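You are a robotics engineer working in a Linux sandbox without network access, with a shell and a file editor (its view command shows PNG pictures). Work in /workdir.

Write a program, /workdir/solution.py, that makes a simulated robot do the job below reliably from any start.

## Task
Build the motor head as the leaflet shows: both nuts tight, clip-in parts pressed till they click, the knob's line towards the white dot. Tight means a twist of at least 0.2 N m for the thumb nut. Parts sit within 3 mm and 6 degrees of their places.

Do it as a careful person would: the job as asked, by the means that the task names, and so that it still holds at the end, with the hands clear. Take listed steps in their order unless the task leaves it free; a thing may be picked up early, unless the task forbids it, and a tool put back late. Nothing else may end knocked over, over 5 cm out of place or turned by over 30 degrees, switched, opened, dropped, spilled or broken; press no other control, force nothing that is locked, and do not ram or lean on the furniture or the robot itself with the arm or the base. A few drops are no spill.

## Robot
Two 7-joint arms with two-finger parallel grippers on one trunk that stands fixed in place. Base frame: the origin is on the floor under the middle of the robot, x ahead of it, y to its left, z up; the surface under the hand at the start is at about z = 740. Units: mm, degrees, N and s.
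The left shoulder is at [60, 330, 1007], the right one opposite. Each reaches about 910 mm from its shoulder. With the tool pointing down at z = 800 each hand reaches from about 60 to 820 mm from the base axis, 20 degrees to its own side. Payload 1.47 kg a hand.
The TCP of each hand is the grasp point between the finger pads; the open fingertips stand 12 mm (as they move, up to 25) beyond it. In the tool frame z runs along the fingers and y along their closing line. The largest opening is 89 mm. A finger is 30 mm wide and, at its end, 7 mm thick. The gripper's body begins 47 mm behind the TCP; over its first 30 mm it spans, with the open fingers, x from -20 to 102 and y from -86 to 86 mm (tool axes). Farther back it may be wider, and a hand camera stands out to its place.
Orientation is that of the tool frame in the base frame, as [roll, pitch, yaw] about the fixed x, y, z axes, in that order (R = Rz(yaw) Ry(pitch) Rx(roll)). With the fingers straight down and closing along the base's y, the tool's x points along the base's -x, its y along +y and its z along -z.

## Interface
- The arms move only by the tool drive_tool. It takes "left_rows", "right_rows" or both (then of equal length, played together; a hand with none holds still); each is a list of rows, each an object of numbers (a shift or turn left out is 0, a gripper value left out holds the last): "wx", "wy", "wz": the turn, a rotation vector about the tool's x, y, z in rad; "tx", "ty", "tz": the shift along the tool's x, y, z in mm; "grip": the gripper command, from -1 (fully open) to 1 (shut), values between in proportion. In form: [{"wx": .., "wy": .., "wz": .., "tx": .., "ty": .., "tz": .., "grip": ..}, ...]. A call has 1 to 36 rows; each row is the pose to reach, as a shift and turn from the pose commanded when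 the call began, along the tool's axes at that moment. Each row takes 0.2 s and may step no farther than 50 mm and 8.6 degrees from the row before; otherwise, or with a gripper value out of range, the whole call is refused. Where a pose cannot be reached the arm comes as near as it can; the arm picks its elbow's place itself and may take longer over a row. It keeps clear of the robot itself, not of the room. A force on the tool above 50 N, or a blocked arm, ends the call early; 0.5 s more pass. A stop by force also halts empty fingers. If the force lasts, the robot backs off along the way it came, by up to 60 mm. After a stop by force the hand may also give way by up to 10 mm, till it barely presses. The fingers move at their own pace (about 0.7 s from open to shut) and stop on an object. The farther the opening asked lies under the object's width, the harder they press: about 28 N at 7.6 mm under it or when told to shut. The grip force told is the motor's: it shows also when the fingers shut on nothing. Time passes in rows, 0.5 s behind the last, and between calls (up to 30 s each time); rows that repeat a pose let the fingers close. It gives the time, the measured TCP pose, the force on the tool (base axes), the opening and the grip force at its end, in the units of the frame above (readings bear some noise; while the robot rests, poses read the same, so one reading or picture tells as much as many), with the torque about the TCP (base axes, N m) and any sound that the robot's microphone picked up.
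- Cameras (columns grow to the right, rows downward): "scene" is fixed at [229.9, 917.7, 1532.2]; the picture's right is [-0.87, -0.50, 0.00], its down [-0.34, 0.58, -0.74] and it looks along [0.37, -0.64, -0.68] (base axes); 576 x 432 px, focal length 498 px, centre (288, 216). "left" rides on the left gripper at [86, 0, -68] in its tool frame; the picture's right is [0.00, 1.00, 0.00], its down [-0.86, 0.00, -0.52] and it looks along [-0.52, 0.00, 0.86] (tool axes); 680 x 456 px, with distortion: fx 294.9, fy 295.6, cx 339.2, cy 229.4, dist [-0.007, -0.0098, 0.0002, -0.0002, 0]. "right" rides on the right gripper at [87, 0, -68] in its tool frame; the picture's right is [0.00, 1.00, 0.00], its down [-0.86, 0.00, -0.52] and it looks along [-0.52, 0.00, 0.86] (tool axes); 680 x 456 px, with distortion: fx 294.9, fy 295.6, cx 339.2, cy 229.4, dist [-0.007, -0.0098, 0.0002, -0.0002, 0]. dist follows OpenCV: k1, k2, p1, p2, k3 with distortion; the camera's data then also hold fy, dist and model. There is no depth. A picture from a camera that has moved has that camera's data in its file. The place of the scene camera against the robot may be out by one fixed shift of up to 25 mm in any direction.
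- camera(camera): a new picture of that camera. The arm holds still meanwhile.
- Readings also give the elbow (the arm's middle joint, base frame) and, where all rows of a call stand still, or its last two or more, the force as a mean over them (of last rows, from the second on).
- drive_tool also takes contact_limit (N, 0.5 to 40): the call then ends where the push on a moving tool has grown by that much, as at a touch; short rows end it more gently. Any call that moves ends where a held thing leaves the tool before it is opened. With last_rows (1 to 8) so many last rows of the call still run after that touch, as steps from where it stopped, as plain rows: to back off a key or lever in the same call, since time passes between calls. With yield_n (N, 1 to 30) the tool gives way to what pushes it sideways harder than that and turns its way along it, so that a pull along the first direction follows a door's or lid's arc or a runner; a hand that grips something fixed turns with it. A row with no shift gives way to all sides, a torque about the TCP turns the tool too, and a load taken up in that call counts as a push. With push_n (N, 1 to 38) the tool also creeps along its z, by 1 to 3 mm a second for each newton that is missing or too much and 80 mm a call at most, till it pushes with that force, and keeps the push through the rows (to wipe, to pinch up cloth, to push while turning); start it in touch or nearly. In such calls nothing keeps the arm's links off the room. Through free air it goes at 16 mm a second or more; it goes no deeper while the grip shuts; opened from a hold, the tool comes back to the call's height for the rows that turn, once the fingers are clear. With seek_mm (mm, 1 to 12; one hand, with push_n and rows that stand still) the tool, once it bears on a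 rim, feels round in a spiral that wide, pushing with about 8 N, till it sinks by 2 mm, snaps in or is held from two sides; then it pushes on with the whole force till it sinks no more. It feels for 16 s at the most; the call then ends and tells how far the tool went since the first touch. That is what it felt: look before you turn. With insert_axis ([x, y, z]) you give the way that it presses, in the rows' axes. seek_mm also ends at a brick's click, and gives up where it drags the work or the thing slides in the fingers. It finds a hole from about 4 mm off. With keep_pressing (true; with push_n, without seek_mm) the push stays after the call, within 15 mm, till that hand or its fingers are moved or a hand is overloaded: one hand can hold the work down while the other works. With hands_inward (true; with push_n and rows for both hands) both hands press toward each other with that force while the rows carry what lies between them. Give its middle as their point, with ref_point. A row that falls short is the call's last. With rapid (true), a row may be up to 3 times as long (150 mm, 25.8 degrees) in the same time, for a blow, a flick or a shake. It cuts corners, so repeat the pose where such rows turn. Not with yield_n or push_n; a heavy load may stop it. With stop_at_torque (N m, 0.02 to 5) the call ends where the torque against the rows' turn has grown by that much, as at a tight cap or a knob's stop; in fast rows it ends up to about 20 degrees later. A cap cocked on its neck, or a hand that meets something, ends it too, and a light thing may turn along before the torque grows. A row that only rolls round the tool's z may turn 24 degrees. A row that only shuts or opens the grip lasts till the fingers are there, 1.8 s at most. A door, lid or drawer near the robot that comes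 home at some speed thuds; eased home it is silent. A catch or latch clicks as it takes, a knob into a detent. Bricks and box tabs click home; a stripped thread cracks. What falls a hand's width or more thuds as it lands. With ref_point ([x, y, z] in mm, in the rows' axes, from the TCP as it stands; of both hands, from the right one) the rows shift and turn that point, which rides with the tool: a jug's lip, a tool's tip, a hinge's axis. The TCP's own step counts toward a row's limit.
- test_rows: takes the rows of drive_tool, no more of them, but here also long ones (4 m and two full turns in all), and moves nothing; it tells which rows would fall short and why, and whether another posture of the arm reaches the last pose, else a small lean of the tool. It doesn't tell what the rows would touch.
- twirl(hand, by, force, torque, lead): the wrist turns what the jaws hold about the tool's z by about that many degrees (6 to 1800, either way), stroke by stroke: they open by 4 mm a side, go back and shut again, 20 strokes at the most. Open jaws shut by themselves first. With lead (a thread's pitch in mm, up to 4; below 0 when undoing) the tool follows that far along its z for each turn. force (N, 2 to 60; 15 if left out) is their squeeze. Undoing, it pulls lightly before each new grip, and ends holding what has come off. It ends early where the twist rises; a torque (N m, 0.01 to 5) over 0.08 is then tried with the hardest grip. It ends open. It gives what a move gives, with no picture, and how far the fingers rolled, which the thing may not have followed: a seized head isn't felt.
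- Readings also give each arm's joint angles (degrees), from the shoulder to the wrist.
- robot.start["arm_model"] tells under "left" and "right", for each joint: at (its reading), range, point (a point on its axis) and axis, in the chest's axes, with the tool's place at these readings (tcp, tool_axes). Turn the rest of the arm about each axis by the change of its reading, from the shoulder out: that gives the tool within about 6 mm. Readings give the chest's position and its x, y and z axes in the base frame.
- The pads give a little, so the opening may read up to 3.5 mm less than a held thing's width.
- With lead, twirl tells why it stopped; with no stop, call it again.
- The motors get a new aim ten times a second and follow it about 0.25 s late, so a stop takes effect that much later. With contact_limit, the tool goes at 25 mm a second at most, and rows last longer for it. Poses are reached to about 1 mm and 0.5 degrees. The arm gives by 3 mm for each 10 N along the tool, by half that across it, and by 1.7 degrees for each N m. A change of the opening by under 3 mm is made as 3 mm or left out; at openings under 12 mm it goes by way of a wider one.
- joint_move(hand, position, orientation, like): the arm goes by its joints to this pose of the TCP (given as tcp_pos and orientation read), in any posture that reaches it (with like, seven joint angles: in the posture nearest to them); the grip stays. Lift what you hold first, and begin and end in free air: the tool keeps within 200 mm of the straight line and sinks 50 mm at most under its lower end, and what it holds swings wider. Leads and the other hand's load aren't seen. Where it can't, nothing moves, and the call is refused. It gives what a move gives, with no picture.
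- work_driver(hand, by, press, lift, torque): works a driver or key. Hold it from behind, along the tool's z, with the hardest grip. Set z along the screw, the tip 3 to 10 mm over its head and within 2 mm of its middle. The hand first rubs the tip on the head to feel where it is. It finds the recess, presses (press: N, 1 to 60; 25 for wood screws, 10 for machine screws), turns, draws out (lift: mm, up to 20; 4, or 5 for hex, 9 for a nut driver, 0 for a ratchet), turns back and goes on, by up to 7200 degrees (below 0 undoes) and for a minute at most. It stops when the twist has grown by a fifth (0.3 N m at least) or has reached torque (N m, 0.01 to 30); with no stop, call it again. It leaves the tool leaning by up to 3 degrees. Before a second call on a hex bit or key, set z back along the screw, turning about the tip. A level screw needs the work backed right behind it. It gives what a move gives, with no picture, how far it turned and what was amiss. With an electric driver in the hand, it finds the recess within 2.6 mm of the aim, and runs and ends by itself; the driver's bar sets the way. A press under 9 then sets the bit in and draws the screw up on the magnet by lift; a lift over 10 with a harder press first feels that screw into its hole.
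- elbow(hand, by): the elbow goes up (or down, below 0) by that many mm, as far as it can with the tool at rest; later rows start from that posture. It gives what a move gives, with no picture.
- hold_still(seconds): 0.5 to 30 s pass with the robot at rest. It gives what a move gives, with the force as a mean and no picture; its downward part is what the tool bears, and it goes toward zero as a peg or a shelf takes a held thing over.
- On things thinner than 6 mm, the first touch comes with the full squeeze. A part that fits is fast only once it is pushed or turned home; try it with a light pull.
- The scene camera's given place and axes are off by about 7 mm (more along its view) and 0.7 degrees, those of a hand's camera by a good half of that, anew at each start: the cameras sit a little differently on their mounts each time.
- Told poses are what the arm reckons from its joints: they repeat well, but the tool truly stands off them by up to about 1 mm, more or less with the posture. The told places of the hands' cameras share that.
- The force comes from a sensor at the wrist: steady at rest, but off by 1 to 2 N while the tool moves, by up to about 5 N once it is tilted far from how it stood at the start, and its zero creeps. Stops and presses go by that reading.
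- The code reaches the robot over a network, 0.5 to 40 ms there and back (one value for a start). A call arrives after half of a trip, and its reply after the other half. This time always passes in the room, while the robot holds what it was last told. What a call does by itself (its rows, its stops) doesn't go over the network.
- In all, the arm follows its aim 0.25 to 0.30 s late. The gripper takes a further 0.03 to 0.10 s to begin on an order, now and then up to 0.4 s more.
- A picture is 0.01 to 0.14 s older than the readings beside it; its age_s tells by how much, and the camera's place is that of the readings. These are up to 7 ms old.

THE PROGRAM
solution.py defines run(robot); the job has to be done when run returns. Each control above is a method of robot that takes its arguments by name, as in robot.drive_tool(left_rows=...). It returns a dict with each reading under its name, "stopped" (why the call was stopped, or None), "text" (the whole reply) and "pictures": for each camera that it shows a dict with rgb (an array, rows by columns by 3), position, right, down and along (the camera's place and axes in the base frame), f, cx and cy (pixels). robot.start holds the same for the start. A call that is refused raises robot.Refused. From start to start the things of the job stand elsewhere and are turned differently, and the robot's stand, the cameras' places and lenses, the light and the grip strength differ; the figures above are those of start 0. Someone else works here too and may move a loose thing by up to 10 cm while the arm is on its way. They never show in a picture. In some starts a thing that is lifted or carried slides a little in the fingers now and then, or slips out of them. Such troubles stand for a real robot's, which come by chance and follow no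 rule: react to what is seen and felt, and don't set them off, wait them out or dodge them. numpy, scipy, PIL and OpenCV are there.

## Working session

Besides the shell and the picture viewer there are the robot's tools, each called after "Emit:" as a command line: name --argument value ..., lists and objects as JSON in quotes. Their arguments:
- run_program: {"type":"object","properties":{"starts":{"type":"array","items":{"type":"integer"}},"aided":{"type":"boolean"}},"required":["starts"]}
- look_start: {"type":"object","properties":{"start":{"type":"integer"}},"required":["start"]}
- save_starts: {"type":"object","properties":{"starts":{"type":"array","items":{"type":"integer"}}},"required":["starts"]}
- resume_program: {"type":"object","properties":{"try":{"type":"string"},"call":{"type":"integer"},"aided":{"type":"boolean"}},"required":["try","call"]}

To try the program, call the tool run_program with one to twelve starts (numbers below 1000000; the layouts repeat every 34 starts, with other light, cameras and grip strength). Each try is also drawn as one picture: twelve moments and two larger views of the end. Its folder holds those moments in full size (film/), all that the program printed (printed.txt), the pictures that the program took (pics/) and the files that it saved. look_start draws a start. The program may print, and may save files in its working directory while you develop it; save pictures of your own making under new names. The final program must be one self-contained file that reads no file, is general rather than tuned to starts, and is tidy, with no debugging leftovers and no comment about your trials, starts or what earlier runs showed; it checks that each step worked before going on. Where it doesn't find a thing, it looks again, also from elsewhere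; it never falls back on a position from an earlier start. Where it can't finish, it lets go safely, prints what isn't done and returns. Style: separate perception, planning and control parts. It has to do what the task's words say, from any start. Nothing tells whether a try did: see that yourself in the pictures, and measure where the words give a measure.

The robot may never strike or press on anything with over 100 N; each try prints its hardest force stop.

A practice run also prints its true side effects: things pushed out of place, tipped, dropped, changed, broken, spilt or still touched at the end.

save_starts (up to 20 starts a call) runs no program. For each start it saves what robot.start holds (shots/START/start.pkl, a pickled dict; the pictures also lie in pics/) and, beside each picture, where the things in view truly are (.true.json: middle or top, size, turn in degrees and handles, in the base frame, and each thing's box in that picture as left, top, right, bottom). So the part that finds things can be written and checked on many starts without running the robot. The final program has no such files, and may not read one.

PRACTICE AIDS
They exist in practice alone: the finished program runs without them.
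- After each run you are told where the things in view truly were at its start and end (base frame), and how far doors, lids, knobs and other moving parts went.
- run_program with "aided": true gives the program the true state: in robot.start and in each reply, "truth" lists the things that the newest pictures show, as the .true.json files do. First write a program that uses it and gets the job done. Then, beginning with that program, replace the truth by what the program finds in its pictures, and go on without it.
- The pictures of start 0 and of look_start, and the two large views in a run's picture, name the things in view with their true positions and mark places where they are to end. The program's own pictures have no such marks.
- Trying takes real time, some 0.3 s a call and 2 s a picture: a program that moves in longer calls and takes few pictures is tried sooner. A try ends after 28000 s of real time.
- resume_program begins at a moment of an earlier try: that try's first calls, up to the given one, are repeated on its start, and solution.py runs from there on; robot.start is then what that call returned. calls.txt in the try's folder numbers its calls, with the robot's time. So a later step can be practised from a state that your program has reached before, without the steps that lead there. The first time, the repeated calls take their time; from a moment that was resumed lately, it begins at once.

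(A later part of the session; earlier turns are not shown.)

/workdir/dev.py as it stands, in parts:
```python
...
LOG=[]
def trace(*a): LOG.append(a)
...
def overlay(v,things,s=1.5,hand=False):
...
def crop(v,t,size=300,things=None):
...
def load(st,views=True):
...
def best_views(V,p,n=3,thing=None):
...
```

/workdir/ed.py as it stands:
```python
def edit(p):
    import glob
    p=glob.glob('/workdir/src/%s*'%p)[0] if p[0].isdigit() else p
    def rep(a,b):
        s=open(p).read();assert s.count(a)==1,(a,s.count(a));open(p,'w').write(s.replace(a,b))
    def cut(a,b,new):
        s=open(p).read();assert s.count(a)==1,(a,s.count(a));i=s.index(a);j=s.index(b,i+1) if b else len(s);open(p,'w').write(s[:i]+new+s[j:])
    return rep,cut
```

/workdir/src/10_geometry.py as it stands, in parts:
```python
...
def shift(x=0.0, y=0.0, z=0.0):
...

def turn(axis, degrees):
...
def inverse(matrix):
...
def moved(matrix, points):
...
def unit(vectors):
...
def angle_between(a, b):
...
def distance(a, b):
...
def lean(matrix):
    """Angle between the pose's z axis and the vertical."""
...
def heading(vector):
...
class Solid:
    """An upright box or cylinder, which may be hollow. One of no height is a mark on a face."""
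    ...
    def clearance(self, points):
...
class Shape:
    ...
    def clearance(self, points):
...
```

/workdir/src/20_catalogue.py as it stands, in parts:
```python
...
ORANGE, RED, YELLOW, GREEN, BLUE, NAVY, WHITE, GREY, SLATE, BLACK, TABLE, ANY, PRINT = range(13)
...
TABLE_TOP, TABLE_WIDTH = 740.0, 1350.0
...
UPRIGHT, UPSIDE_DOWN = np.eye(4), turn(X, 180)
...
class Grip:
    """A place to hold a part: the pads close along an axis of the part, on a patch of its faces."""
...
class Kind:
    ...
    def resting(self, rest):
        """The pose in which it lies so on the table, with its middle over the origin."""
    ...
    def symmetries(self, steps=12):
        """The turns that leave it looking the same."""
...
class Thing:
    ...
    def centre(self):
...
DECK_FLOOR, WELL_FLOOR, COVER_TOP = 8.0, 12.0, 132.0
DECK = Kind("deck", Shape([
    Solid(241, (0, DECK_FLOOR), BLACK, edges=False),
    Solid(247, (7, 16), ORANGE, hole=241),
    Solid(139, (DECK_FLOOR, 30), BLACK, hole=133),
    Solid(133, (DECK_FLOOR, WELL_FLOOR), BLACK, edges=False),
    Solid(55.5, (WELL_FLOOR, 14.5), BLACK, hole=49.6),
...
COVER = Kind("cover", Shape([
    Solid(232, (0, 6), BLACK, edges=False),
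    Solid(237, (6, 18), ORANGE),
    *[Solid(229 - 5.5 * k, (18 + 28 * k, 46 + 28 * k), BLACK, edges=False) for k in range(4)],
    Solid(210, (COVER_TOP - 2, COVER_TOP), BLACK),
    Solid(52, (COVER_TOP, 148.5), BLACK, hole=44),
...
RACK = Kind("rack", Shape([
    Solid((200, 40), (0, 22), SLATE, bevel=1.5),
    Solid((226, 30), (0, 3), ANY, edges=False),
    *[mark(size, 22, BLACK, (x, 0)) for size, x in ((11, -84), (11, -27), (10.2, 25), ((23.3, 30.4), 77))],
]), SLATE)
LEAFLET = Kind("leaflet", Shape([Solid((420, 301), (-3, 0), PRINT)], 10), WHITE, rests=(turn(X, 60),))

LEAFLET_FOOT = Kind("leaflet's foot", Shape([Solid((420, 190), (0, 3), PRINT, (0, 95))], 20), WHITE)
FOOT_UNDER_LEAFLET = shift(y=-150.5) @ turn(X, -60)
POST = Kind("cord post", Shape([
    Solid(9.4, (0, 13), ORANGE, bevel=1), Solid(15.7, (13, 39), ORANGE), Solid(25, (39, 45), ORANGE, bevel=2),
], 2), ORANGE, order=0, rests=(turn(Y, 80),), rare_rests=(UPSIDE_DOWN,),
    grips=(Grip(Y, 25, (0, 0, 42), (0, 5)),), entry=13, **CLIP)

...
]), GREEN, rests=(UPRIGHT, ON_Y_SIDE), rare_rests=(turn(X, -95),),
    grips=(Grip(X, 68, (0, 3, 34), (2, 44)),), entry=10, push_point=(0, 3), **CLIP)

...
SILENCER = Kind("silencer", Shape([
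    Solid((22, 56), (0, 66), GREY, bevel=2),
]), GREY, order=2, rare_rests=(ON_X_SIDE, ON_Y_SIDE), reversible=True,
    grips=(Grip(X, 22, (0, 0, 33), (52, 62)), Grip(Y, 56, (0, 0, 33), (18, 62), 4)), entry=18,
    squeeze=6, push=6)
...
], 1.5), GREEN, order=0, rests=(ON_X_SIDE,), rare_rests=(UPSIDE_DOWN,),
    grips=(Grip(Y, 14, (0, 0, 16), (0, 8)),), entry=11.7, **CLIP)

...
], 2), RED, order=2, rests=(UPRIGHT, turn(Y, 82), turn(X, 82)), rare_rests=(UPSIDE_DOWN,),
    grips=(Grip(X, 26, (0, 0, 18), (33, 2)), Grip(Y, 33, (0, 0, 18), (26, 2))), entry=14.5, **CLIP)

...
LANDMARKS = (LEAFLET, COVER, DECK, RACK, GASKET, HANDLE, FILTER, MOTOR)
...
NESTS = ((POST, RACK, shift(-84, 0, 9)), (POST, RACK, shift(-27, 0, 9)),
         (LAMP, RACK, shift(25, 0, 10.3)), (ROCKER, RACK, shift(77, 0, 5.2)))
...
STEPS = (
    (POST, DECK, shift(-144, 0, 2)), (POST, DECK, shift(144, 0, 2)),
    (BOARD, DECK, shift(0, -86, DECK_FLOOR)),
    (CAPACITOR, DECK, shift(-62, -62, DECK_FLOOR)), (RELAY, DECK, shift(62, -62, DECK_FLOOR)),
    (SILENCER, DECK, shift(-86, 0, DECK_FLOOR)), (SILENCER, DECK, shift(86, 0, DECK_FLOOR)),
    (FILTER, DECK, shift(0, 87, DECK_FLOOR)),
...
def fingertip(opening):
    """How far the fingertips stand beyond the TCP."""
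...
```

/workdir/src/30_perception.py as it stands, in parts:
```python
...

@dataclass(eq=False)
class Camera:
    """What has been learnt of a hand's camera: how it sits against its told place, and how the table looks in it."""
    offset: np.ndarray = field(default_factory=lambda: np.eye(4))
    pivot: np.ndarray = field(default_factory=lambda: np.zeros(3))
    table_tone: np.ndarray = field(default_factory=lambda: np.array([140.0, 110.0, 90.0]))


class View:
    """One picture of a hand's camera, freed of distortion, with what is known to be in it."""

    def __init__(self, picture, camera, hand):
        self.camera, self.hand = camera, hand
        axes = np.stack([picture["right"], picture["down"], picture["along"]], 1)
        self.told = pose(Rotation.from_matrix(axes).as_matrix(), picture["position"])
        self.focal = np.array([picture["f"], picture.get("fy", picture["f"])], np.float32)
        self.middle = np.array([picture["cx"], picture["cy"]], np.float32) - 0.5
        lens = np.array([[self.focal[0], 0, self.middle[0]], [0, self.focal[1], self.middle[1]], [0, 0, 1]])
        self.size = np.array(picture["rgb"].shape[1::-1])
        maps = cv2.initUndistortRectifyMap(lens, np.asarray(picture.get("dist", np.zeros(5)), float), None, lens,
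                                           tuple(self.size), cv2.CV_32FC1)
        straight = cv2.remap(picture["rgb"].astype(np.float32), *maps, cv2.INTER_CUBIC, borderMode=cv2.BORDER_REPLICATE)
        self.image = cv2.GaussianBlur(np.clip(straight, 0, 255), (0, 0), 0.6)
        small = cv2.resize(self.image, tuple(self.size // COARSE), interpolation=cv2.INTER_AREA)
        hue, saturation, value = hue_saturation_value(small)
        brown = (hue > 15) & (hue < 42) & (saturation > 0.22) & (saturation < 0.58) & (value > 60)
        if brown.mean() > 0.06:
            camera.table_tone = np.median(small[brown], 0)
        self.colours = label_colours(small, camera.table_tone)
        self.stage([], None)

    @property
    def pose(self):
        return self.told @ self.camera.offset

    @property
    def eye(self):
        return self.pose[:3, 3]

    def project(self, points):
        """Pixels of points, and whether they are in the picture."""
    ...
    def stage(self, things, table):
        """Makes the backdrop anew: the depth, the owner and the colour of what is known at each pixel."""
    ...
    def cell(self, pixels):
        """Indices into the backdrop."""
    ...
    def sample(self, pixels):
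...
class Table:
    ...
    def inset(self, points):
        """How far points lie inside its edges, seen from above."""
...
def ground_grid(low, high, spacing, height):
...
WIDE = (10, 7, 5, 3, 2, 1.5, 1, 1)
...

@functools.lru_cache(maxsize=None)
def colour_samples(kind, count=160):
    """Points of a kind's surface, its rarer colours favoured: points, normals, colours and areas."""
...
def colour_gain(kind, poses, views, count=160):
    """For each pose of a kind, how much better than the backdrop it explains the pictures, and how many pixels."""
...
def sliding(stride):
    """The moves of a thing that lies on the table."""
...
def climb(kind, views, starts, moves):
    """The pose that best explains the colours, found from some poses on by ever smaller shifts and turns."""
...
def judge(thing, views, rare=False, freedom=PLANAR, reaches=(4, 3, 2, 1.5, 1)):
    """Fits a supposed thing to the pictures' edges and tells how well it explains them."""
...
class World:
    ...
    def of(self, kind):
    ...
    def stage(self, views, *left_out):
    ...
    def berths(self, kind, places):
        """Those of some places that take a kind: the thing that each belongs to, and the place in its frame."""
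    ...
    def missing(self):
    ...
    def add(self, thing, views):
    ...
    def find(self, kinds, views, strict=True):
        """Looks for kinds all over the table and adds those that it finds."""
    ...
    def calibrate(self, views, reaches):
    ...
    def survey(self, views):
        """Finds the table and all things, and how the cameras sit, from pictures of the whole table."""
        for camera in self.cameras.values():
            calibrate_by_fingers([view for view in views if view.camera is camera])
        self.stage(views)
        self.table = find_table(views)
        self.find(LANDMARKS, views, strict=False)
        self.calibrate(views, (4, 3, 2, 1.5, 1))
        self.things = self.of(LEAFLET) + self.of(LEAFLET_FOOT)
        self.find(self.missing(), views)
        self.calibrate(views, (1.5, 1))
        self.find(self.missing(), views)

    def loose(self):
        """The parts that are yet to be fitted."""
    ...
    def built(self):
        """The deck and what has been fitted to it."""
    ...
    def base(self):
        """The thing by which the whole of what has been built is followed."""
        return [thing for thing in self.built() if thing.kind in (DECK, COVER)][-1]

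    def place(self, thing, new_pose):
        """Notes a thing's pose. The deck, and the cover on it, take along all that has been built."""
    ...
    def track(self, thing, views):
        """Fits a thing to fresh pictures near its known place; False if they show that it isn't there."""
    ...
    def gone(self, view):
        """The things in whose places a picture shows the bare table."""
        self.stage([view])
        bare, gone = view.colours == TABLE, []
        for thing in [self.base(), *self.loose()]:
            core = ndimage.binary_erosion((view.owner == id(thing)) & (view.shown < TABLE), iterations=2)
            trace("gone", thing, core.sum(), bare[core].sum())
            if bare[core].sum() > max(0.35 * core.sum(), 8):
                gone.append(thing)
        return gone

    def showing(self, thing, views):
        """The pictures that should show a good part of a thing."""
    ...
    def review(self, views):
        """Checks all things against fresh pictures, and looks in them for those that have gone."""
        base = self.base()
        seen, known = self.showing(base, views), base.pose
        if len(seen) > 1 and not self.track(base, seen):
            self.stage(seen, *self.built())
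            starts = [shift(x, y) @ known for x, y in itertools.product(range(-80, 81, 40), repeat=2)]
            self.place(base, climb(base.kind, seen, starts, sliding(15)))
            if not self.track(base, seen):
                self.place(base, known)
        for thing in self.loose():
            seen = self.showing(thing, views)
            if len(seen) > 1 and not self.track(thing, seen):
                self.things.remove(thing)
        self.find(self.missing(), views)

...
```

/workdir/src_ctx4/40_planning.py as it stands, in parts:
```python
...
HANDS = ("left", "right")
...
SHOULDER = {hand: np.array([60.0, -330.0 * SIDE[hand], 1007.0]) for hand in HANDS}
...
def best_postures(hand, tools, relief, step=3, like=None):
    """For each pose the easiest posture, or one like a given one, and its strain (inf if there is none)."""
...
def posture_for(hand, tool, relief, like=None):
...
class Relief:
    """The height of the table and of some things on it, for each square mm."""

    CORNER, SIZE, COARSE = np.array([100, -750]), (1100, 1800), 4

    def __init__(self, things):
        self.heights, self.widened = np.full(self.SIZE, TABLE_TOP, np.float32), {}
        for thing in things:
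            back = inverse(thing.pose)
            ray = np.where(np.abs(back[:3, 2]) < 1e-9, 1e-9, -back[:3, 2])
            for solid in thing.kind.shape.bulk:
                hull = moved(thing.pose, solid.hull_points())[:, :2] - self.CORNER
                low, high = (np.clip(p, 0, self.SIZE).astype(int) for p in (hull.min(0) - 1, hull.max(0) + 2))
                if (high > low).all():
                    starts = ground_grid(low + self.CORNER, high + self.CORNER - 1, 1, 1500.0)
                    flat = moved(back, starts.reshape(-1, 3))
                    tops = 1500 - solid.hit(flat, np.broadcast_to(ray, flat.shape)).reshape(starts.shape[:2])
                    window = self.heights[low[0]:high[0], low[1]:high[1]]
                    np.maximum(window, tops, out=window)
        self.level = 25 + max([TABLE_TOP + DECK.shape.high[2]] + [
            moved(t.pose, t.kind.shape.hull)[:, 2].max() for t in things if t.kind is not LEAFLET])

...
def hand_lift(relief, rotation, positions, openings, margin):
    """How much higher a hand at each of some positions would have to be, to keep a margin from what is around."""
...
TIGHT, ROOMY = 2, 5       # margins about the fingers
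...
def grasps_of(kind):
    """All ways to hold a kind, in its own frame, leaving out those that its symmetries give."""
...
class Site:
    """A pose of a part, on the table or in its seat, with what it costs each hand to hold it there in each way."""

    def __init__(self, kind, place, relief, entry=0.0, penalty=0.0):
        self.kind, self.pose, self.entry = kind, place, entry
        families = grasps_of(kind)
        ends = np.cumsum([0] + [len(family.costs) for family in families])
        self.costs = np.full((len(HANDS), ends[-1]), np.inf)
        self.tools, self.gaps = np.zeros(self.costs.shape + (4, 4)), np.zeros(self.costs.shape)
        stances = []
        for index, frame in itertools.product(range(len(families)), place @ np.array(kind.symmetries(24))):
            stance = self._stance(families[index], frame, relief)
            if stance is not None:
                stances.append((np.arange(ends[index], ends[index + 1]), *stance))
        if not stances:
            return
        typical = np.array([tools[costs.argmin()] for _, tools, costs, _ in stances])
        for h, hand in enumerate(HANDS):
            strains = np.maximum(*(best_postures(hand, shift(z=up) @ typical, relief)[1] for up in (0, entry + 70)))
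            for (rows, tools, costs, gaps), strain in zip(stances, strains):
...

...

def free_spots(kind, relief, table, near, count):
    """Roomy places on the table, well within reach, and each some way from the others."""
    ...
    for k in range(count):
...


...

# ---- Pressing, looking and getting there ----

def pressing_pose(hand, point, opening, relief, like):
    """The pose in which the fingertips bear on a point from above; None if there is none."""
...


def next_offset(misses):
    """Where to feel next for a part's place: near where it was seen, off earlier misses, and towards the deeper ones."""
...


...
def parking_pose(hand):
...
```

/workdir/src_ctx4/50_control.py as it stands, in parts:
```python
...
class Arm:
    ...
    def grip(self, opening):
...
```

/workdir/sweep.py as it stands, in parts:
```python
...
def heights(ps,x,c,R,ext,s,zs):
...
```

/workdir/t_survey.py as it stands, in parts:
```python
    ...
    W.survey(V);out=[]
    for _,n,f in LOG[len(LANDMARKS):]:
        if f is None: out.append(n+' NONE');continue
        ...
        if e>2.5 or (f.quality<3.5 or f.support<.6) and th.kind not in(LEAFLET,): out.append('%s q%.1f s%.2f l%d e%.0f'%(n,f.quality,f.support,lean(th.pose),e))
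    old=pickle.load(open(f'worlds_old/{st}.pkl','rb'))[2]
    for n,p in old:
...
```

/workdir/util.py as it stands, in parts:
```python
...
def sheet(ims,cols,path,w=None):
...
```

View /workdir/v/a.png

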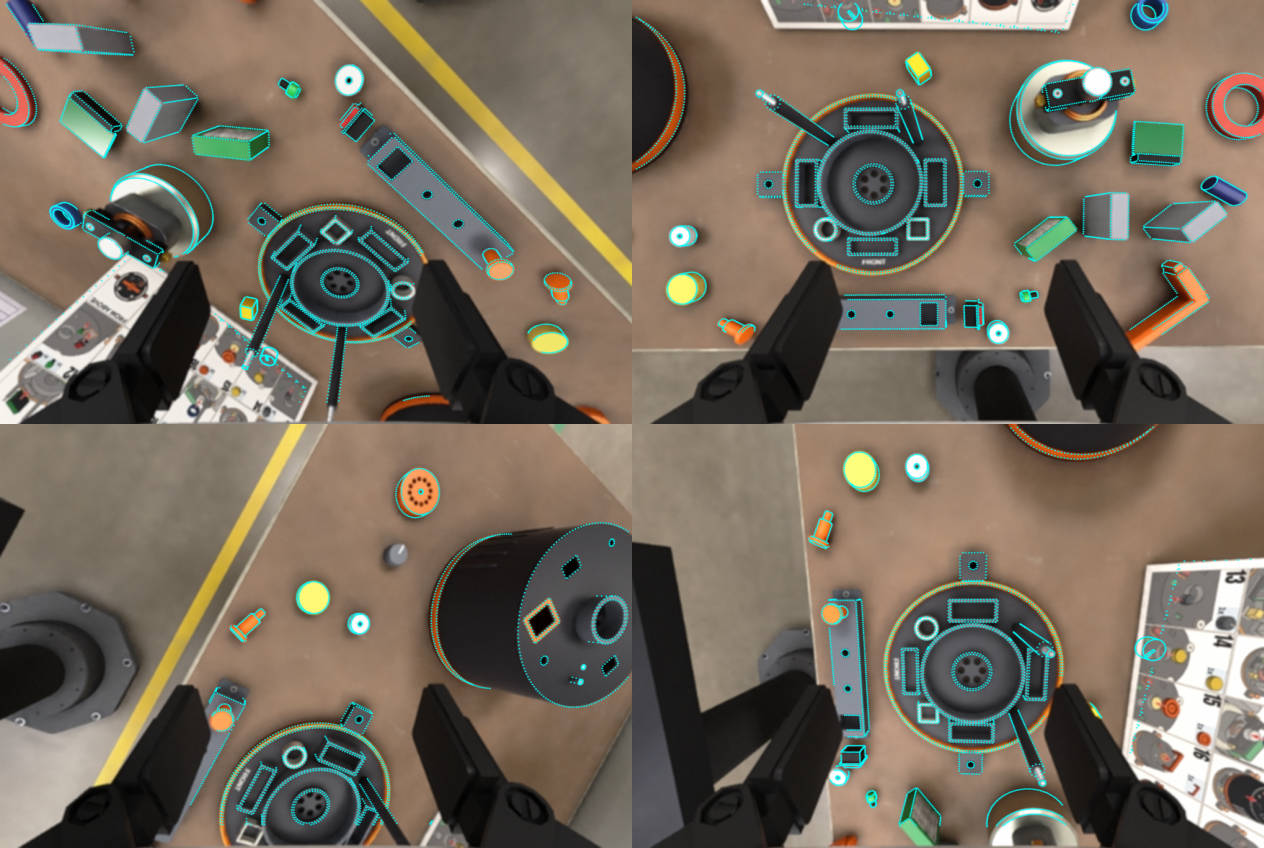

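```bash
cd /workdir && cat > /tmp/t2.py <<'EOF'
from dev import *
for st in map(int,sys.argv[1:]):
    W,V,_=load(st);L=W.of(LEAFLET)[0];W.stage(V,L,*W.of(LEAFLET_FOOT))
    f=judge(Thing(LEAFLET,L.pose),V);p=climb(LEAFLET,V,[L.pose],sliding(12));g0=colour_gain(LEAFLET,p[None],V,1500)[0][0];g=judge(Thing(LEAFLET,p),V,reaches=WIDE)
    d=W.of(DECK)[0]
    print(st,'s%.2f g%.0f'%(f.support,f.gain/1e3),'-> g%.0f s%.2f g%.0f'%(g0/1e3,g.support,g.gain/1e3),(g.thing.centre-L.centre)[:2].round(),'%.0f'%heading(g.thing.pose[:3,0]),(g.thing.centre-d.centre)[:2].round(),end=' | ')
EOF
./py /tmp/t2.py $(seq 34 50) > /tmp/s1.txt & cd /workdir; ./py /tmp/t2.py $(seq 51 67) > /tmp/s2.txt; wait; cat /tmp/s1.txt /tmp/s2.txt | tr '|' '\n'
```

```text
34 s0.38 g804 -> g791 s0.42 g792 [-3. -2.] -93 [ 255. -136.] 
 35 s0.85 g549 -> g585 s0.85 g549 [-0.  0.] -91 [277.  96.] 
 36 s0.82 g600 -> g614 s0.79 g600 [ 1. -2.] -81 [289. -81.] 
 37 s0.57 g611 -> g639 s0.77 g624 [-5. -2.] -89 [261. -35.] 
 38 s0.52 g582 -> g589 s0.58 g610 [ 4. 14.] -104 [326. -30.] 
 39 s0.63 g686 -> g755 s0.77 g730 [-0. 12.] -87 [303. -57.] 
 40 s0.57 g581 -> g600 s0.58 g634 [-0.  9.] -89 [273. -17.] 
 41 s0.70 g697 -> g696 s0.70 g695 [1. 1.] -79 [ 270. -119.] 
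 42 s0.42 g660 -> g607 s0.33 g645 [-6.  5.] -99 [ 293. -102.] 
 43 s0.62 g784 -> g804 s0.82 g792 [-2.  5.] -84 [271.  16.] 
 44 s0.54 g488 -> g512 s0.62 g531 [ 4. 24.] -96 [305. -52.] 
 45 s0.68 g682 -> g724 s0.69 g682 [-0. -0.] -84 [304.  17.] 
 46 s0.68 g597 -> g625 s0.67 g596 [-1. -1.] -76 [300.  31.] 
 47 s0.55 g669 -> g646 s0.53 g659 [ 1. -2.] -86 [263. -72.] 
 48 s0.52 g647 -> g659 s0.74 g675 [-1.  2.] -90 [ 258. -122.] 
 49 s0.67 g635 -> g615 s0.61 g643 [-1.  2.] -92 [312. -21.] 
 50 s0.80 g682 -> g658 s0.82 g685 [-2.  1.] -90 [232.  58.] 
 51 s0.60 g514 -> g522 s0.83 g499 [3. 6.] -95 [299. -13.] 
 52 s0.45 g351 -> g375 s0.63 g399 [-16.   2.] -91 [303. -68.] 
 53 s0.56 g627 -> g614 s0.58 g624 [-0.  6.] -94 [280.  76.] 
 54 s0.61 g573 -> g649 s0.66 g602 [-3.  1.] -88 [298.  31.] 
 55 s0.57 g620 -> g665 s0.70 g642 [1. 8.] -84 [241.  32.] 
 56 s0.71 g661 -> g699 s0.73 g662 [0. 3.] -83 [297. -69.] 
 57 s0.44 g470 -> g475 s0.63 g498 [-12.  11.] -100 [272. -86.] 
 58 s0.47 g805 -> g828 s0.78 g842 [-8. -3.] -92 [272.  22.] 
 59 s0.69 g611 -> g634 s0.70 g608 [0. 3.] -90 [311.   1.] 
 60 s0.42 g558 -> g539 s0.47 g498 [  1. -19.] -90 [ 276. -111.] 
 61 s0.40 g471 -> g461 s0.60 g455 [ -4. -13.] -88 [310.  -1.] 
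 62 s0.77 g451 -> g469 s0.77 g450 [1. 1.] -84 [266. -43.] 
 63 s0.42 g623 -> g666 s0.62 g670 [-6.  4.] -90 [293.  85.] 
 64 s0.45 g456 -> g464 s0.71 g484 [-7.  3.] -103 [336.  -1.] 
 65 s0.87 g644 -> g640 s0.84 g647 [2. 4.] -90 [296.   1.] 
 66 s0.57 g557 -> g560 s0.58 g563 [-2.  3.] -82 [275. -38.] 
 67 s0.43 g660 -> g689 s0.50 g698 [-6.  9.] -98 [303. -20.] 
 
```

```bash
cd /workdir && cat > /tmp/e.py <<'EOF'
from ed import edit
rep,cut=edit('30')
rep('''        self.things = self.of(LEAFLET) + self.of(LEAFLET_FOOT)
        self.find(self.missing(), views)
        self.calibrate(views, (1.5, 1))
        self.find(self.missing(), views)
''','''        leaflets, self.things = self.of(LEAFLET), []
        self.stage(views)
        for leaflet in leaflets:
            starts = [shift(x, y) @ leaflet.pose for x, y in itertools.product((-15, 0, 15), repeat=2)]
            fits = [judge(Thing(LEAFLET, start), views, reaches=WIDE) for start in starts]
            self.add(max(fits, key=lambda f: f.support).thing, views)
        self.find(self.missing(), views)
        self.calibrate(views, (1.5, 1))
        self.review(views)
''')
rep('''        return [thing for thing in self.built() if thing.kind in (DECK, COVER)][-1]
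''','''        return [thing for thing in self.built() if thing.kind in (DECK, COVER)][-1:]
''')
rep('''        """The thing by which the whole of what has been built is followed."""''','''        """The thing by which the whole of what has been built is followed, as a list of one or none."""''')
rep('for thing in [self.base(), *self.loose()]:','for thing in self.base() + self.loose():')
cut('        base = self.base()\n        seen, known','        for thing in self.loose():\n            seen = self.showing','''        for base in self.base():
            seen, known = self.showing(base, views), base.pose
            if len(seen) > 1 and not self.track(base, seen):
                self.stage(seen, *self.built())
                starts = [shift(x, y) @ known for x, y in itertools.product(range(-80, 81, 40), repeat=2)]
                self.place(base, climb(base.kind, seen, starts, sliding(15)))
                if not self.track(base, seen):
                    self.place(base, known)
''')
rep,cut=edit('20')
rep('Solid((420, 190), (0, 3), PRINT, (0, 95))','Solid((430, 200), (0, 3), PRINT, (0, 92))')
rep,cut=edit('t_survey.py')
rep("for _,n,f in LOG[len(LANDMARKS):]:","out+=['LOST %s q%.1f s%.2f'%(l[1].kind.name,l[2].quality,l[2].support) for l in LOG if l[0]=='track' and l[2].support+.05*np.clip(l[2].quality,0,4)<.72]\n    for _,n,f in [l for l in LOG if l[0]=='find'][len(LANDMARKS):]:")
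rep("    old=pickle","    L=W.of(LEAFLET)[0];W.stage(V,L);out.append('L%.2f'%judge(Thing(LEAFLET,L.pose),V).support)\n    old=pickle")
EOF
./py /tmp/e.py; (./py t_survey.py $(seq 34 50) > /tmp/s1.txt 2>&1 & ./py t_survey.py $(seq 51 67) > /tmp/s2.txt 2>&1; wait); cat /tmp/s1.txt /tmp/s2.txt | cut -c1-250
```

```text
Still running in the background as job /tmp/bash_jobs.1000/4168f6c64b08 (pid 3586).
```

```bash
cd /workdir && cat > /tmp/e2.py <<'EOF'
from ed import edit
rep,cut=edit('20')
rep('grips=(Grip(Y, 25, (0, 0, 42), (0, 5)),), entry=13','grips=(Grip(Y, 25, (0, 0, 42), (0, 5)), Grip(Z, 45, (0, 0, 22.5), (6, 6), 6)), entry=13')
rep('grips=(Grip(X, 68, (0, 3, 34), (2, 44)),), entry=10','grips=(Grip(X, 68, (0, 3, 34), (2, 44)), Grip(Z, 56, (0, 3, 28), (2, 56), 6)),\n    entry=10')
rep('grips=(Grip(Y, 14, (0, 0, 16), (0, 8)),), entry=11.7','grips=(Grip(Y, 14, (0, 0, 16), (0, 8)), Grip(Z, 22.3, (0, 0, 11.2), (6, 6), 6)), entry=11.7')
rep('grips=(Grip(X, 26, (0, 0, 18), (33, 2)), Grip(Y, 33, (0, 0, 18), (26, 2))), entry=14.5','''grips=(Grip(X, 26, (0, 0, 18), (33, 2)), Grip(Y, 33, (0, 0, 18), (26, 2)), Grip(X, 18, (0, 0, 22), (23, 5), 2)),
    entry=14.5''')
rep,cut=edit('40')
rep('''    """The height of the table and of some things on it, for each square mm."""''','''    """The height of the table and of some things on it, for each square mm. Before the table there is room below."""''')
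rep('''    def __init__(self, things):
        self.heights, self.widened = np.full(self.SIZE, TABLE_TOP, np.float32), {}
''','''    def __init__(self, things, table):
        self.heights, self.widened = np.full(self.SIZE, TABLE_TOP, np.float32), {}
        if table is not None:
            self.heights[:int(table.low[0] - self.CORNER[0]) - 10] -= 60
''')
rep('''@functools.lru_cache(maxsize=None)
def hand_points(''','''def relief_without(world, *left_out):
    return Relief(world.others(*left_out), world.table)


@functools.lru_cache(maxsize=None)
def hand_points(''')
rep('''    """A pose of a part, on the table or in its seat, with what it costs each hand to hold it there in each way."""

    def __init__(self, kind, place, relief, entry=0.0, penalty=0.0):
        self.kind, self.pose, self.entry = kind, place, entry
''','''    """A pose of a part, lying free or set into a base, with what it costs each hand to hold it there in each way."""

    def __init__(self, kind, place, relief, base=None, penalty=0.0):
        self.kind, self.pose, self.base = kind, place, base
        self.entry = kind.entry if base else 0.0
''')
rep('for up in (0, entry + 70)))','for up in (0, 45)))')
cut('@dataclass(eq=False)\nclass Transfer:','def free_spots(','''@dataclass(eq=False)
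class Transfer:
    """One move of a part by one hand."""
    part: Thing
    hand: str
    index: tuple          # of the hand and the grasp in a site's tables
    grasps: Grasps
    take: np.ndarray      # the tool's pose at the part
    place: np.ndarray     # the part's pose at its goal
    base: Thing           # what it is set into there, if anything
    cost: float


def link_costs(start, goal):
    return start.costs + goal.costs + np.concatenate([family.costs for family in grasps_of(start.kind)])


def link(part, start, goal, index=None):
    """The move from one site to another with a given grasp, or with the best."""
    families, costs = grasps_of(part.kind), link_costs(start, goal)
    index = index or np.unravel_index(costs.argmin(), costs.shape)
    family = families[np.searchsorted(np.cumsum([len(f.costs) for f in families]), index[1], "right")]
    place = goal.tools[index] @ inverse(start.tools[index]) @ start.pose
    return Transfer(part, HANDS[index[0]], index, family, start.tools[index], place, goal.base, costs[index])


def misfit(part, seat):
    """How far a part is off a seat: sideways, upwards and in angle."""
    offsets = [inverse(seat) @ part.pose @ symmetry for symmetry in part.kind.symmetries(1)]
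    angles = [angle_between(offset, UPRIGHT) if part.kind.order else lean(offset) for offset in offsets]
    x, y, z = offsets[np.argmin(angles)][:3, 3]
    return np.hypot(x, y), z, min(angles)


def lodged(world, kind, seat):
    """A part that has entered a seat already, if there is one."""
    for part in world.loose():
        aside, height, angle = misfit(part, seat)
        if part.kind is kind and aside < 2.5 and abs(height) < kind.entry - 2 and angle < 6:
            return part
    return None


# ---- Moving a part to its seat, with stops on the way where one grasp won't do ----

STOP_COST = 9.0


''')
cut('def free_spots(','# ---- Pressing, looking','''def free_spots(kind, relief, table, near, count, keep_off=()):
    """Roomy places on the table, well within reach, some way from each other, and off some (point, radius)."""
    bare = (relief.heights[::5, ::5] <= TABLE_TOP).astype(np.uint8)
    grid = ground_grid(Relief.CORNER, Relief.CORNER + Relief.SIZE - 5, 5, TABLE_TOP)
    size = np.linalg.norm(kind.shape.hull[:, :2] - kind.shape.centre[:2], axis=1).max()
    size = kind.shape.radius if kind.rare_rests or len(kind.rests) > 1 else size
    room = np.min([5 * cv2.distanceTransform(bare, cv2.DIST_L2, 5), table.inset(grid) - 20,
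                   *(np.linalg.norm((grid - point)[..., :2], axis=2) - radius for point, radius in keep_off)], 0) - size
    ranges = np.array([np.linalg.norm((grid - SHOULDER[hand])[..., :2], axis=2) for hand in HANDS])
    merit = (np.minimum(room, 60) - 0.3 * np.maximum(ranges[0] - 560, 0) - 0.3 * np.maximum(380 - ranges.min(0), 0)
             - 0.03 * np.linalg.norm(grid - near, axis=2))
    merit[room < 12], spots = -np.inf, []
    for k in range(count):
        shared = merit - 0.3 * np.maximum(ranges[1] - 600, 0) * (k % 2)
        if np.isfinite(shared.max()):
            spots.append(grid[np.unravel_index(shared.argmax(), merit.shape)])
            merit[np.linalg.norm(grid - spots[-1], axis=2) < 70] = -np.inf
    return spots


def stops(kind, spot, relief, rests=None):
    """Sites at a spot on the table where a part can be put down to be taken anew."""
    for rest in rests or kind.rests + tuple(r for r in kind.rare_rests if abs(r[2, 2]) < 0.5):
        standing = rest is UPRIGHT
        span = 360 / (kind.order or 360) if standing else 180 if kind.reversible else 360
        for angle in np.arange(0, span, 30):
            place = shift(*spot[:2]) @ turn(Z, angle) @ kind.resting(rest)
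            yield Site(kind, place, relief, penalty=0 if standing else 2)


def plan_transfer(world, part, base, seat, left_out=()):
    """The first move of the cheapest chain of moves that brings a part to its seat; None if there is none."""
    kind, relief = part.kind, relief_without(world, part, *left_out)
    start, goal = Site(kind, part.pose, relief), Site(kind, base.pose @ seat, relief, base)
    if not (np.isfinite(start.costs).any() and np.isfinite(goal.costs).any()):
        return None
    total, best = link_costs(start, goal).min(), goal
    if total < 2.2 * STOP_COST:
        return link(part, start, goal)
    sites = [Site(kind, rack.pose @ nest, relief, rack, STOP_COST) for rack, nest in world.berths(kind, NESTS)
             if lodged(world, kind, rack.pose @ nest) is None]
    for spot in free_spots(kind, relief, world.table, part.centre, 6):
        sites += stops(kind, spot, relief)
        onward = [link_costs(site, goal).min() for site in sites]
        hopeful = [(sites[k], onward[k]) for k in np.argsort(onward)[:8]]
        for site, direct in zip(sites, onward):
            first = link_costs(start, site).min() + STOP_COST
            if first < total:
                rest = min([direct] + [link_costs(site, other).min() + STOP_COST + last for other, last in hopeful])
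                if first + rest < total:
                    best, total = site, first + rest
        if total < 4 * STOP_COST:
            break
    trace("plan", kind.name, total)
    return link(part, start, best) if np.isfinite(total) else None


def plan_aside(world, part, keep_off=(), held=None):
    """A move that puts a part down at a roomy place off the deck; or such an end for a move that is under way."""
    kind, relief = part.kind, relief_without(world, part)
    lying = held.take @ inverse(held.take) @ held.origin if held else part.pose
    start = Site(kind, lying, relief)
    keep_off = [*keep_off, *((deck.centre, 190) for deck in world.of(DECK))]
    spots = free_spots(kind, relief, world.table, part.centre, 6, keep_off)
    for rests, spot in itertools.product((None, (pose(lying[:3, :3]),)), spots):
        if np.isfinite(start.costs).any():
            sites = list(stops(kind, spot, relief, rests))
            costs = [link_costs(start, site)[held.index if held else ...].min() for site in sites]
            if np.isfinite(min(costs)):
                return link(part, start, sites[np.argmin(costs)], held and held.index)
    return None


def blockers(world, part, base, seat):
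    """Loose things without which a part could be brought to its seat."""
    ends = np.array([part.centre, (base.pose @ seat)[:3, 3]])
    others = [thing for thing in world.loose() if thing is not part]
    near = sorted(others, key=lambda thing: clearance(ends, [thing], 300).min() - thing.centre[2])[:6]
    for count in range(1, len(near) + 1):
        needed = near[:count]
        if plan_transfer(world, part, base, seat, needed):
            for thing in near[:count - 1]:
                fewer = [other for other in needed if other is not thing]
                needed = fewer if plan_transfer(world, part, base, seat, fewer) else needed
            return needed
    return []


def next_move(world, parts, base, seat):
    """The next move towards having one of some parts in a seat: of that part, or of what is in its way."""
    parts = sorted(parts, key=lambda part: distance(part.pose, base.pose @ seat))
    direct = (plan_transfer(world, part, base, seat) for part in parts)
    clearing = (plan_aside(world, blocker, [(part.centre, 150)])
                for part in parts for blocker in blockers(world, part, base, seat))
    return next(filter(None, itertools.chain(direct, clearing)), None)


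# ---- Making ready ----

VERTICAL_REACH = 690.0  # from the shoulder, with the tool straight down over the cover
WELL_RADIUS = 66.5


def finished_build(deck):
    """All parts as they will sit on a deck, in the order of the steps."""
    frames, parts = {DECK: deck.pose}, []
    for kind, base_kind, seat in STEPS:
        frames[kind] = frames[base_kind] @ seat
        parts.append(Thing(kind, frames[kind]))
    return parts


def boxed_in(world, deck):
    """The loose parts that couldn't be taken any more when their turn has come."""
    loose, build = world.loose(), finished_build(deck)
    for part in loose:
        if np.linalg.norm(part.centre - deck.centre) < 290 and part.kind.shape.radius < 100:
            earlier = itertools.takewhile(lambda thing: thing.kind is not part.kind, build)
            if not np.isfinite(Site(part.kind, part.pose, Relief([*world.others(*loose), *earlier], world.table)).costs).any():
                yield part


def plan_drag(world, deck):
    """The shift that brings all seats of a deck within reach, if any is needed, and the loose things in its way."""
    seats = np.array([part.pose[:3, 3] for part in finished_build(deck) if part.kind is not POST])
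    reaches = (SHOULDER["left"] - seats) * (1, 1, 0)
    farthest = max(reaches, key=np.linalg.norm)
    excess, options = np.linalg.norm(farthest) - VERTICAL_REACH, []
    for angle in (0, 15, -15, 30, -30, 45, -45) if excess > 4 else ():
        way = turn(Z, angle)[:3, :3] @ unit(farthest) * min(excess / np.cos(np.radians(angle)), 42)
        swept = moved(deck.pose, DECK.shape.points[::3]) + np.linspace(0.2, 1.1, 5)[:, None, None] * way
        hit = [thing for thing in world.others(*world.built()) if clearance(swept, [thing], 5).min() < 3]
        if all(thing in world.loose() for thing in hit):
            options.append((len(hit) + abs(angle) / 25, way, hit))
    return min(options, key=lambda option: option[0])[1:] if options else (None, [])


def hooking_pose(hand, deck, way, relief, like):
    """The pose in which the shut fingers stand in the deck's well, at its wall on one side; None if there is none."""
    point = moved(deck.pose, (0, 0, WELL_FLOOR + 8 + fingertip(0))) + unit(way) * (WELL_RADIUS - 26)
    tools = [shift(*point) @ turn(Z, heading(way) + side) @ turn(X, 180) for side in (90, -90)]
    return easiest(hand, tools, 0, relief, like)


''')
cut('def pressing_pose(','def next_offset(','''def easiest(hand, tools, opening, relief, like):
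    """Of some poses of the tool the one with the most room and the least strain; None if none will do."""
    joints, strains = best_postures(hand, np.array(tools), relief, like=like)
    costs = strains + np.abs(joints - like).sum(1) / 60
    for k in np.flatnonzero(np.isfinite(costs)):
        tight, roomy = (hand_lift(relief, tools[k][:3, :3], tools[k][:3, 3], (opening,), m) for m in (TIGHT, ROOMY))
        costs[k] += np.inf if tight > 0.5 else 3 * (roomy > 0) + (180 - lean(tools[k])) / 2
    return tools[costs.argmin()] if np.isfinite(costs.min()) else None


def pressing_pose(hand, point, opening, relief, like):
    """The pose in which the fingertips bear on a point from above; None if there is none."""
    tools = []
    for tilt, angle in itertools.product((0, 15, -15, 30), range(0, 360, 15)):
        edge = shift(15.5 * np.sign(tilt), 0, -fingertip(opening))
        tools.append(shift(*point) @ turn(Z, angle) @ turn(X, 180) @ turn(Y, tilt) @ edge)
    return easiest(hand, tools, opening, relief, like)


''')
# a move under way keeps its start site
rep('''    part: Thing
    hand: str
    index: tuple ''','''    part: Thing
    start: Site
    hand: str
    index: tuple ''')
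rep('return Transfer(part, HANDS','return Transfer(part, start, HANDS')
rep('''    lying = held.take @ inverse(held.take) @ held.origin if held else part.pose
    start = Site(kind, lying, relief)
''','''    start = held.start if held else Site(kind, part.pose, relief)
    if not np.isfinite(start.costs).any():
        return None
''')
rep('''(pose(lying[:3, :3]),)), spots):
        if np.isfinite(start.costs).any():
            sites = list(stops(kind, spot, relief, rests))
            costs = [link_costs(start, site)[held.index if held else ...].min() for site in sites]
            if np.isfinite(min(costs)):
                return link(part, start, sites[np.argmin(costs)], held and held.index)
''','''(pose(start.pose[:3, :3]),)), spots):
        sites = list(stops(kind, spot, relief, rests))
        costs = [link_costs(start, site)[held.index if held else ...].min() for site in sites]
        if np.isfinite(min(costs)):
            return link(part, start, sites[np.argmin(costs)], held and held.index)
''')
EOF
cat > t_plan.py <<'EOF'
from dev import *
def show(tr,W):
    put=tr.place@inverse(tr.part.pose)@tr.take
    return '%s%d(%d>%d w%d%s)'%(tr.hand[0],tr.cost,180-lean(tr.take)+.5,180-lean(put)+.5,tr.grasps.grip.width,' RACK' if tr.base and tr.base.kind is RACK else '')
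def simulate(st,only=None):
    W=load(st,False);out=[];deck=W.of(DECK)[0];t0=time.time()
    def aside(p,why):
        tr=plan_aside(W,p);out.append('%s %s %s'%(why,p.kind.name,show(tr,W) if tr else 'FAIL'))
        if tr: p.pose=tr.place
    way,hit=plan_drag(W,deck)
    for p in hit: aside(p,'CLEAR')
    if way is not None:
        q=posture_for('left',parking_pose('left'),relief_without(W))
        out.append('DRAG %s %s'%(way[:2].round(),'' if hooking_pose('left',deck,way,relief_without(W),q) is not None else 'FAIL'));W.place(deck,shift(*way)@deck.pose)
    for p in list(boxed_in(W,deck)): aside(p,'RESCUE')
    for kind,base,seat in STEPS:
        b=W.of(base)[0];parts=[t for t in W.loose() if t.kind is kind];s='';t=time.time();part=parts[0];n=0
        for k in range(7 if not only or kind.name in only else 0):
            tr=next_move(W,parts,b,seat);n+=1
            if tr is None: s+=' FAIL';n=9;break
            s+=' '+(tr.part.kind.name if tr.part.kind is not kind else '')+show(tr,W)
            tr.part.pose=tr.place
            if tr.base is b: part=tr.part;break
        else: s+=' LOOP' if s else ''
        if n>2 or 'RACK' in s or time.time()-t>15 or (only and s) or (n and n<9 and tr.cost>22): out.append('%s%s %.0fs'%(kind.name.split()[-1],s,time.time()-t))
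        part.pose=b.pose@seat;W.seats[part]=seat
        if kind.push and not only:
            rel=relief_without(W,part);q=posture_for('left',parking_pose('left'),rel)
            if all(pressing_pose(h,moved(part.pose,(*kind.push_point,kind.shape.high[2])),kind.push_opening,rel,q) is None for h in ('left',)): out.append('NOPRESS '+kind.name)
    print(st,'%.0fs'%(time.time()-t0),'; '.join(out),flush=True)
only=[a for a in sys.argv[1:] if not a.isdigit()]
for st in sys.argv[1:]:
    if st.isdigit(): simulate(int(st),only)
EOF
sleep 120; cat /tmp/s1.txt /tmp/s2.txt | cut -c1-250
```

```text
34 54 [] speed board q3.4 s0.84 l0 e0; L0.31
35 50 [] gasket q6.6 s0.91 l0 e3; silencer q3.0 s0.91 l0 e1; L0.90
36 47 [] exhaust filter q2.3 s0.37 l90 e47; L0.85
37 48 [] L0.89
38 46 [] L0.79
39 52 [] cover q4.1 s0.56 l0 e2; L0.81
40 48 [] L0.78
41 50 [] L0.92
42 49 [] L0.48
43 46 [] L0.84
44 40 [] L0.41
45 44 [] L0.88
46 46 [] L0.92
47 49 [] L0.80
48 53 [] L0.84
49 49 [] L0.87
50 51 [] L0.86
51 51 [] L0.74
52 50 [] L0.78
53 45 [] L0.81
54 50 [] L0.83
55 51 [] speed board q3.4 s0.82 l0 e2; L0.89
56 47 [] L0.80
57 47 [] vent cap q3.2 s0.87 l179 e-1; L0.74
58 60 ['silencer'] speed board q3.4 s0.73 l0 e1; silencer q2.5 s0.68 l3 e3; silencer q2.3 s0.64 l5 e4; L0.67; CHANGED silencer 270
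59 50 [] L0.80
60 46 [] L0.84
61 48 [] L0.78
62 42 [] L0.91
63 48 [] L0.87
64 44 [] L0.64
65 46 [] L0.85
66 52 [] cover q3.9 s0.55 l0 e0; gasket q5.8 s0.75 l0 e3; exhaust filter q4.7 s0.79 l0 e3; motor mount q6.0 s0.82 l0 e3; L0.78; CHANGED motor 2
67 47 [] L0.44
```

```bash
cd /workdir && ./py /tmp/e2.py && cat > /tmp/t2.py <<'EOF'
from dev import *
ims=[]
for st in (34,42,44):
    W,V,_=load(st);W.stage(V);L=W.of(LEAFLET)[0]
    v=max(V,key=lambda v:(v.owner==id(L)).sum());ims.append(cv2.resize(overlay(v,[L]),None,fx=.5,fy=.5,interpolation=cv2.INTER_AREA))
W,V,_=load(58);old=pickle.load(open('worlds_old/58.pkl','rb'))[2]
t=[Thing(SILENCER,p) for n,p in old if n=='silencer' and distance(p,W.of(SILENCER)[0].pose)>40][0]
W.stage(V);print(t.centre)
for v in best_views(V,t.centre,3):
    ims.append(crop(v,t,340));f=judge(Thing(t.kind,t.pose),[v]);print(f.quality,f.support)
    P=moved(t.pose,t.kind.shape.points);px,s=v.project(P);print(np.bincount(v.colours[v.cell(px[s])],minlength=12),v.camera.table_tone,np.median(v.sample(px[s][None])[0],0))
sheet(ims,3,'v/a.png')
EOF
./py /tmp/t2.py
```

```text
[403.89 -46.84 773.  ]
3.059370523382785 0.801980198019802
[  0   0   0   0   0   0   0 402 185  45 129 183] [149.91 122.58  95.72] [104.83  97.7   90.77]
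1.6745847993060923 0.8020833333333334
[ 80   2   0   0   0   0   0 395 196  72 298 367] [149.91 122.58  95.72] [87.91 72.29 61.33]
1.9741507099984499 0.76
[ 62   5   0   0   0   0   0 397 265 131  67 483] [115.8   95.94  72.72] [74.62 63.13 57.55]
```

View /workdir/v/a.png

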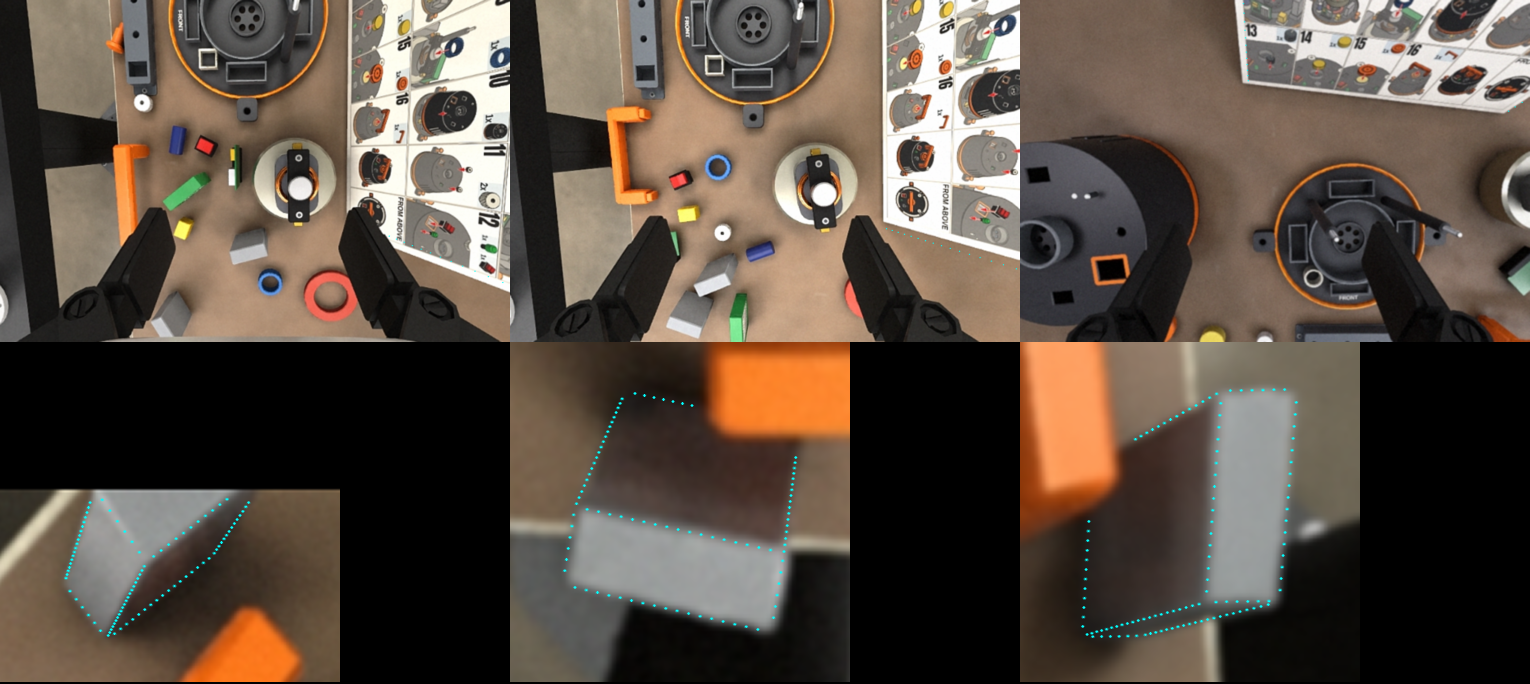

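```bash
cd /workdir && cat > /tmp/e.py <<'EOF'
from ed import edit
rep,cut=edit('30')
rep('return self.quality > 2.5 and self.support > 0.35','return self.quality > 2.5 and self.support > 0.45 or self.quality > 1.8 and self.support > 0.62')
rep('chances[GREY, neutrals] = 0.04, 0.5, 0.33, 0.04','chances[GREY, [TABLE, ANY, *neutrals]] = 0.025, 0.035, 0.04, 0.5, 0.33, 0.04')
rep('for x, y in itertools.product((-15, 0, 15), repeat=2)]\n            fits','for x, y in itertools.product((-12, 12), (-24, 0, 24))]\n            fits')
EOF
./py /tmp/e.py; cp worlds_old/58.pkl worlds/58.pkl; (./py t_plan.py $(seq 34 50) > /tmp/p1.txt 2>&1 &  ./py t_plan.py $(seq 51 67) > /tmp/p2.txt 2>&1 &) ; sleep 100; cat /tmp/p1.txt /tmp/p2.txt
```

```text
34 43s RESCUE cord post FAIL; post FAIL 7s; lens l30(0>90 w14) 4s
35 50s DRAG [-38.  17.] FAIL; board r5(15>15 w68) l9(30>60 w68) l0(0>0 w68) 4s; lens r39(0>90 w14 RACK) l13(30>30 w14) 15s
51 57s RESCUE pilot lens FAIL; lens FAIL 6s; handle r33(60>30 w20) 2s
```

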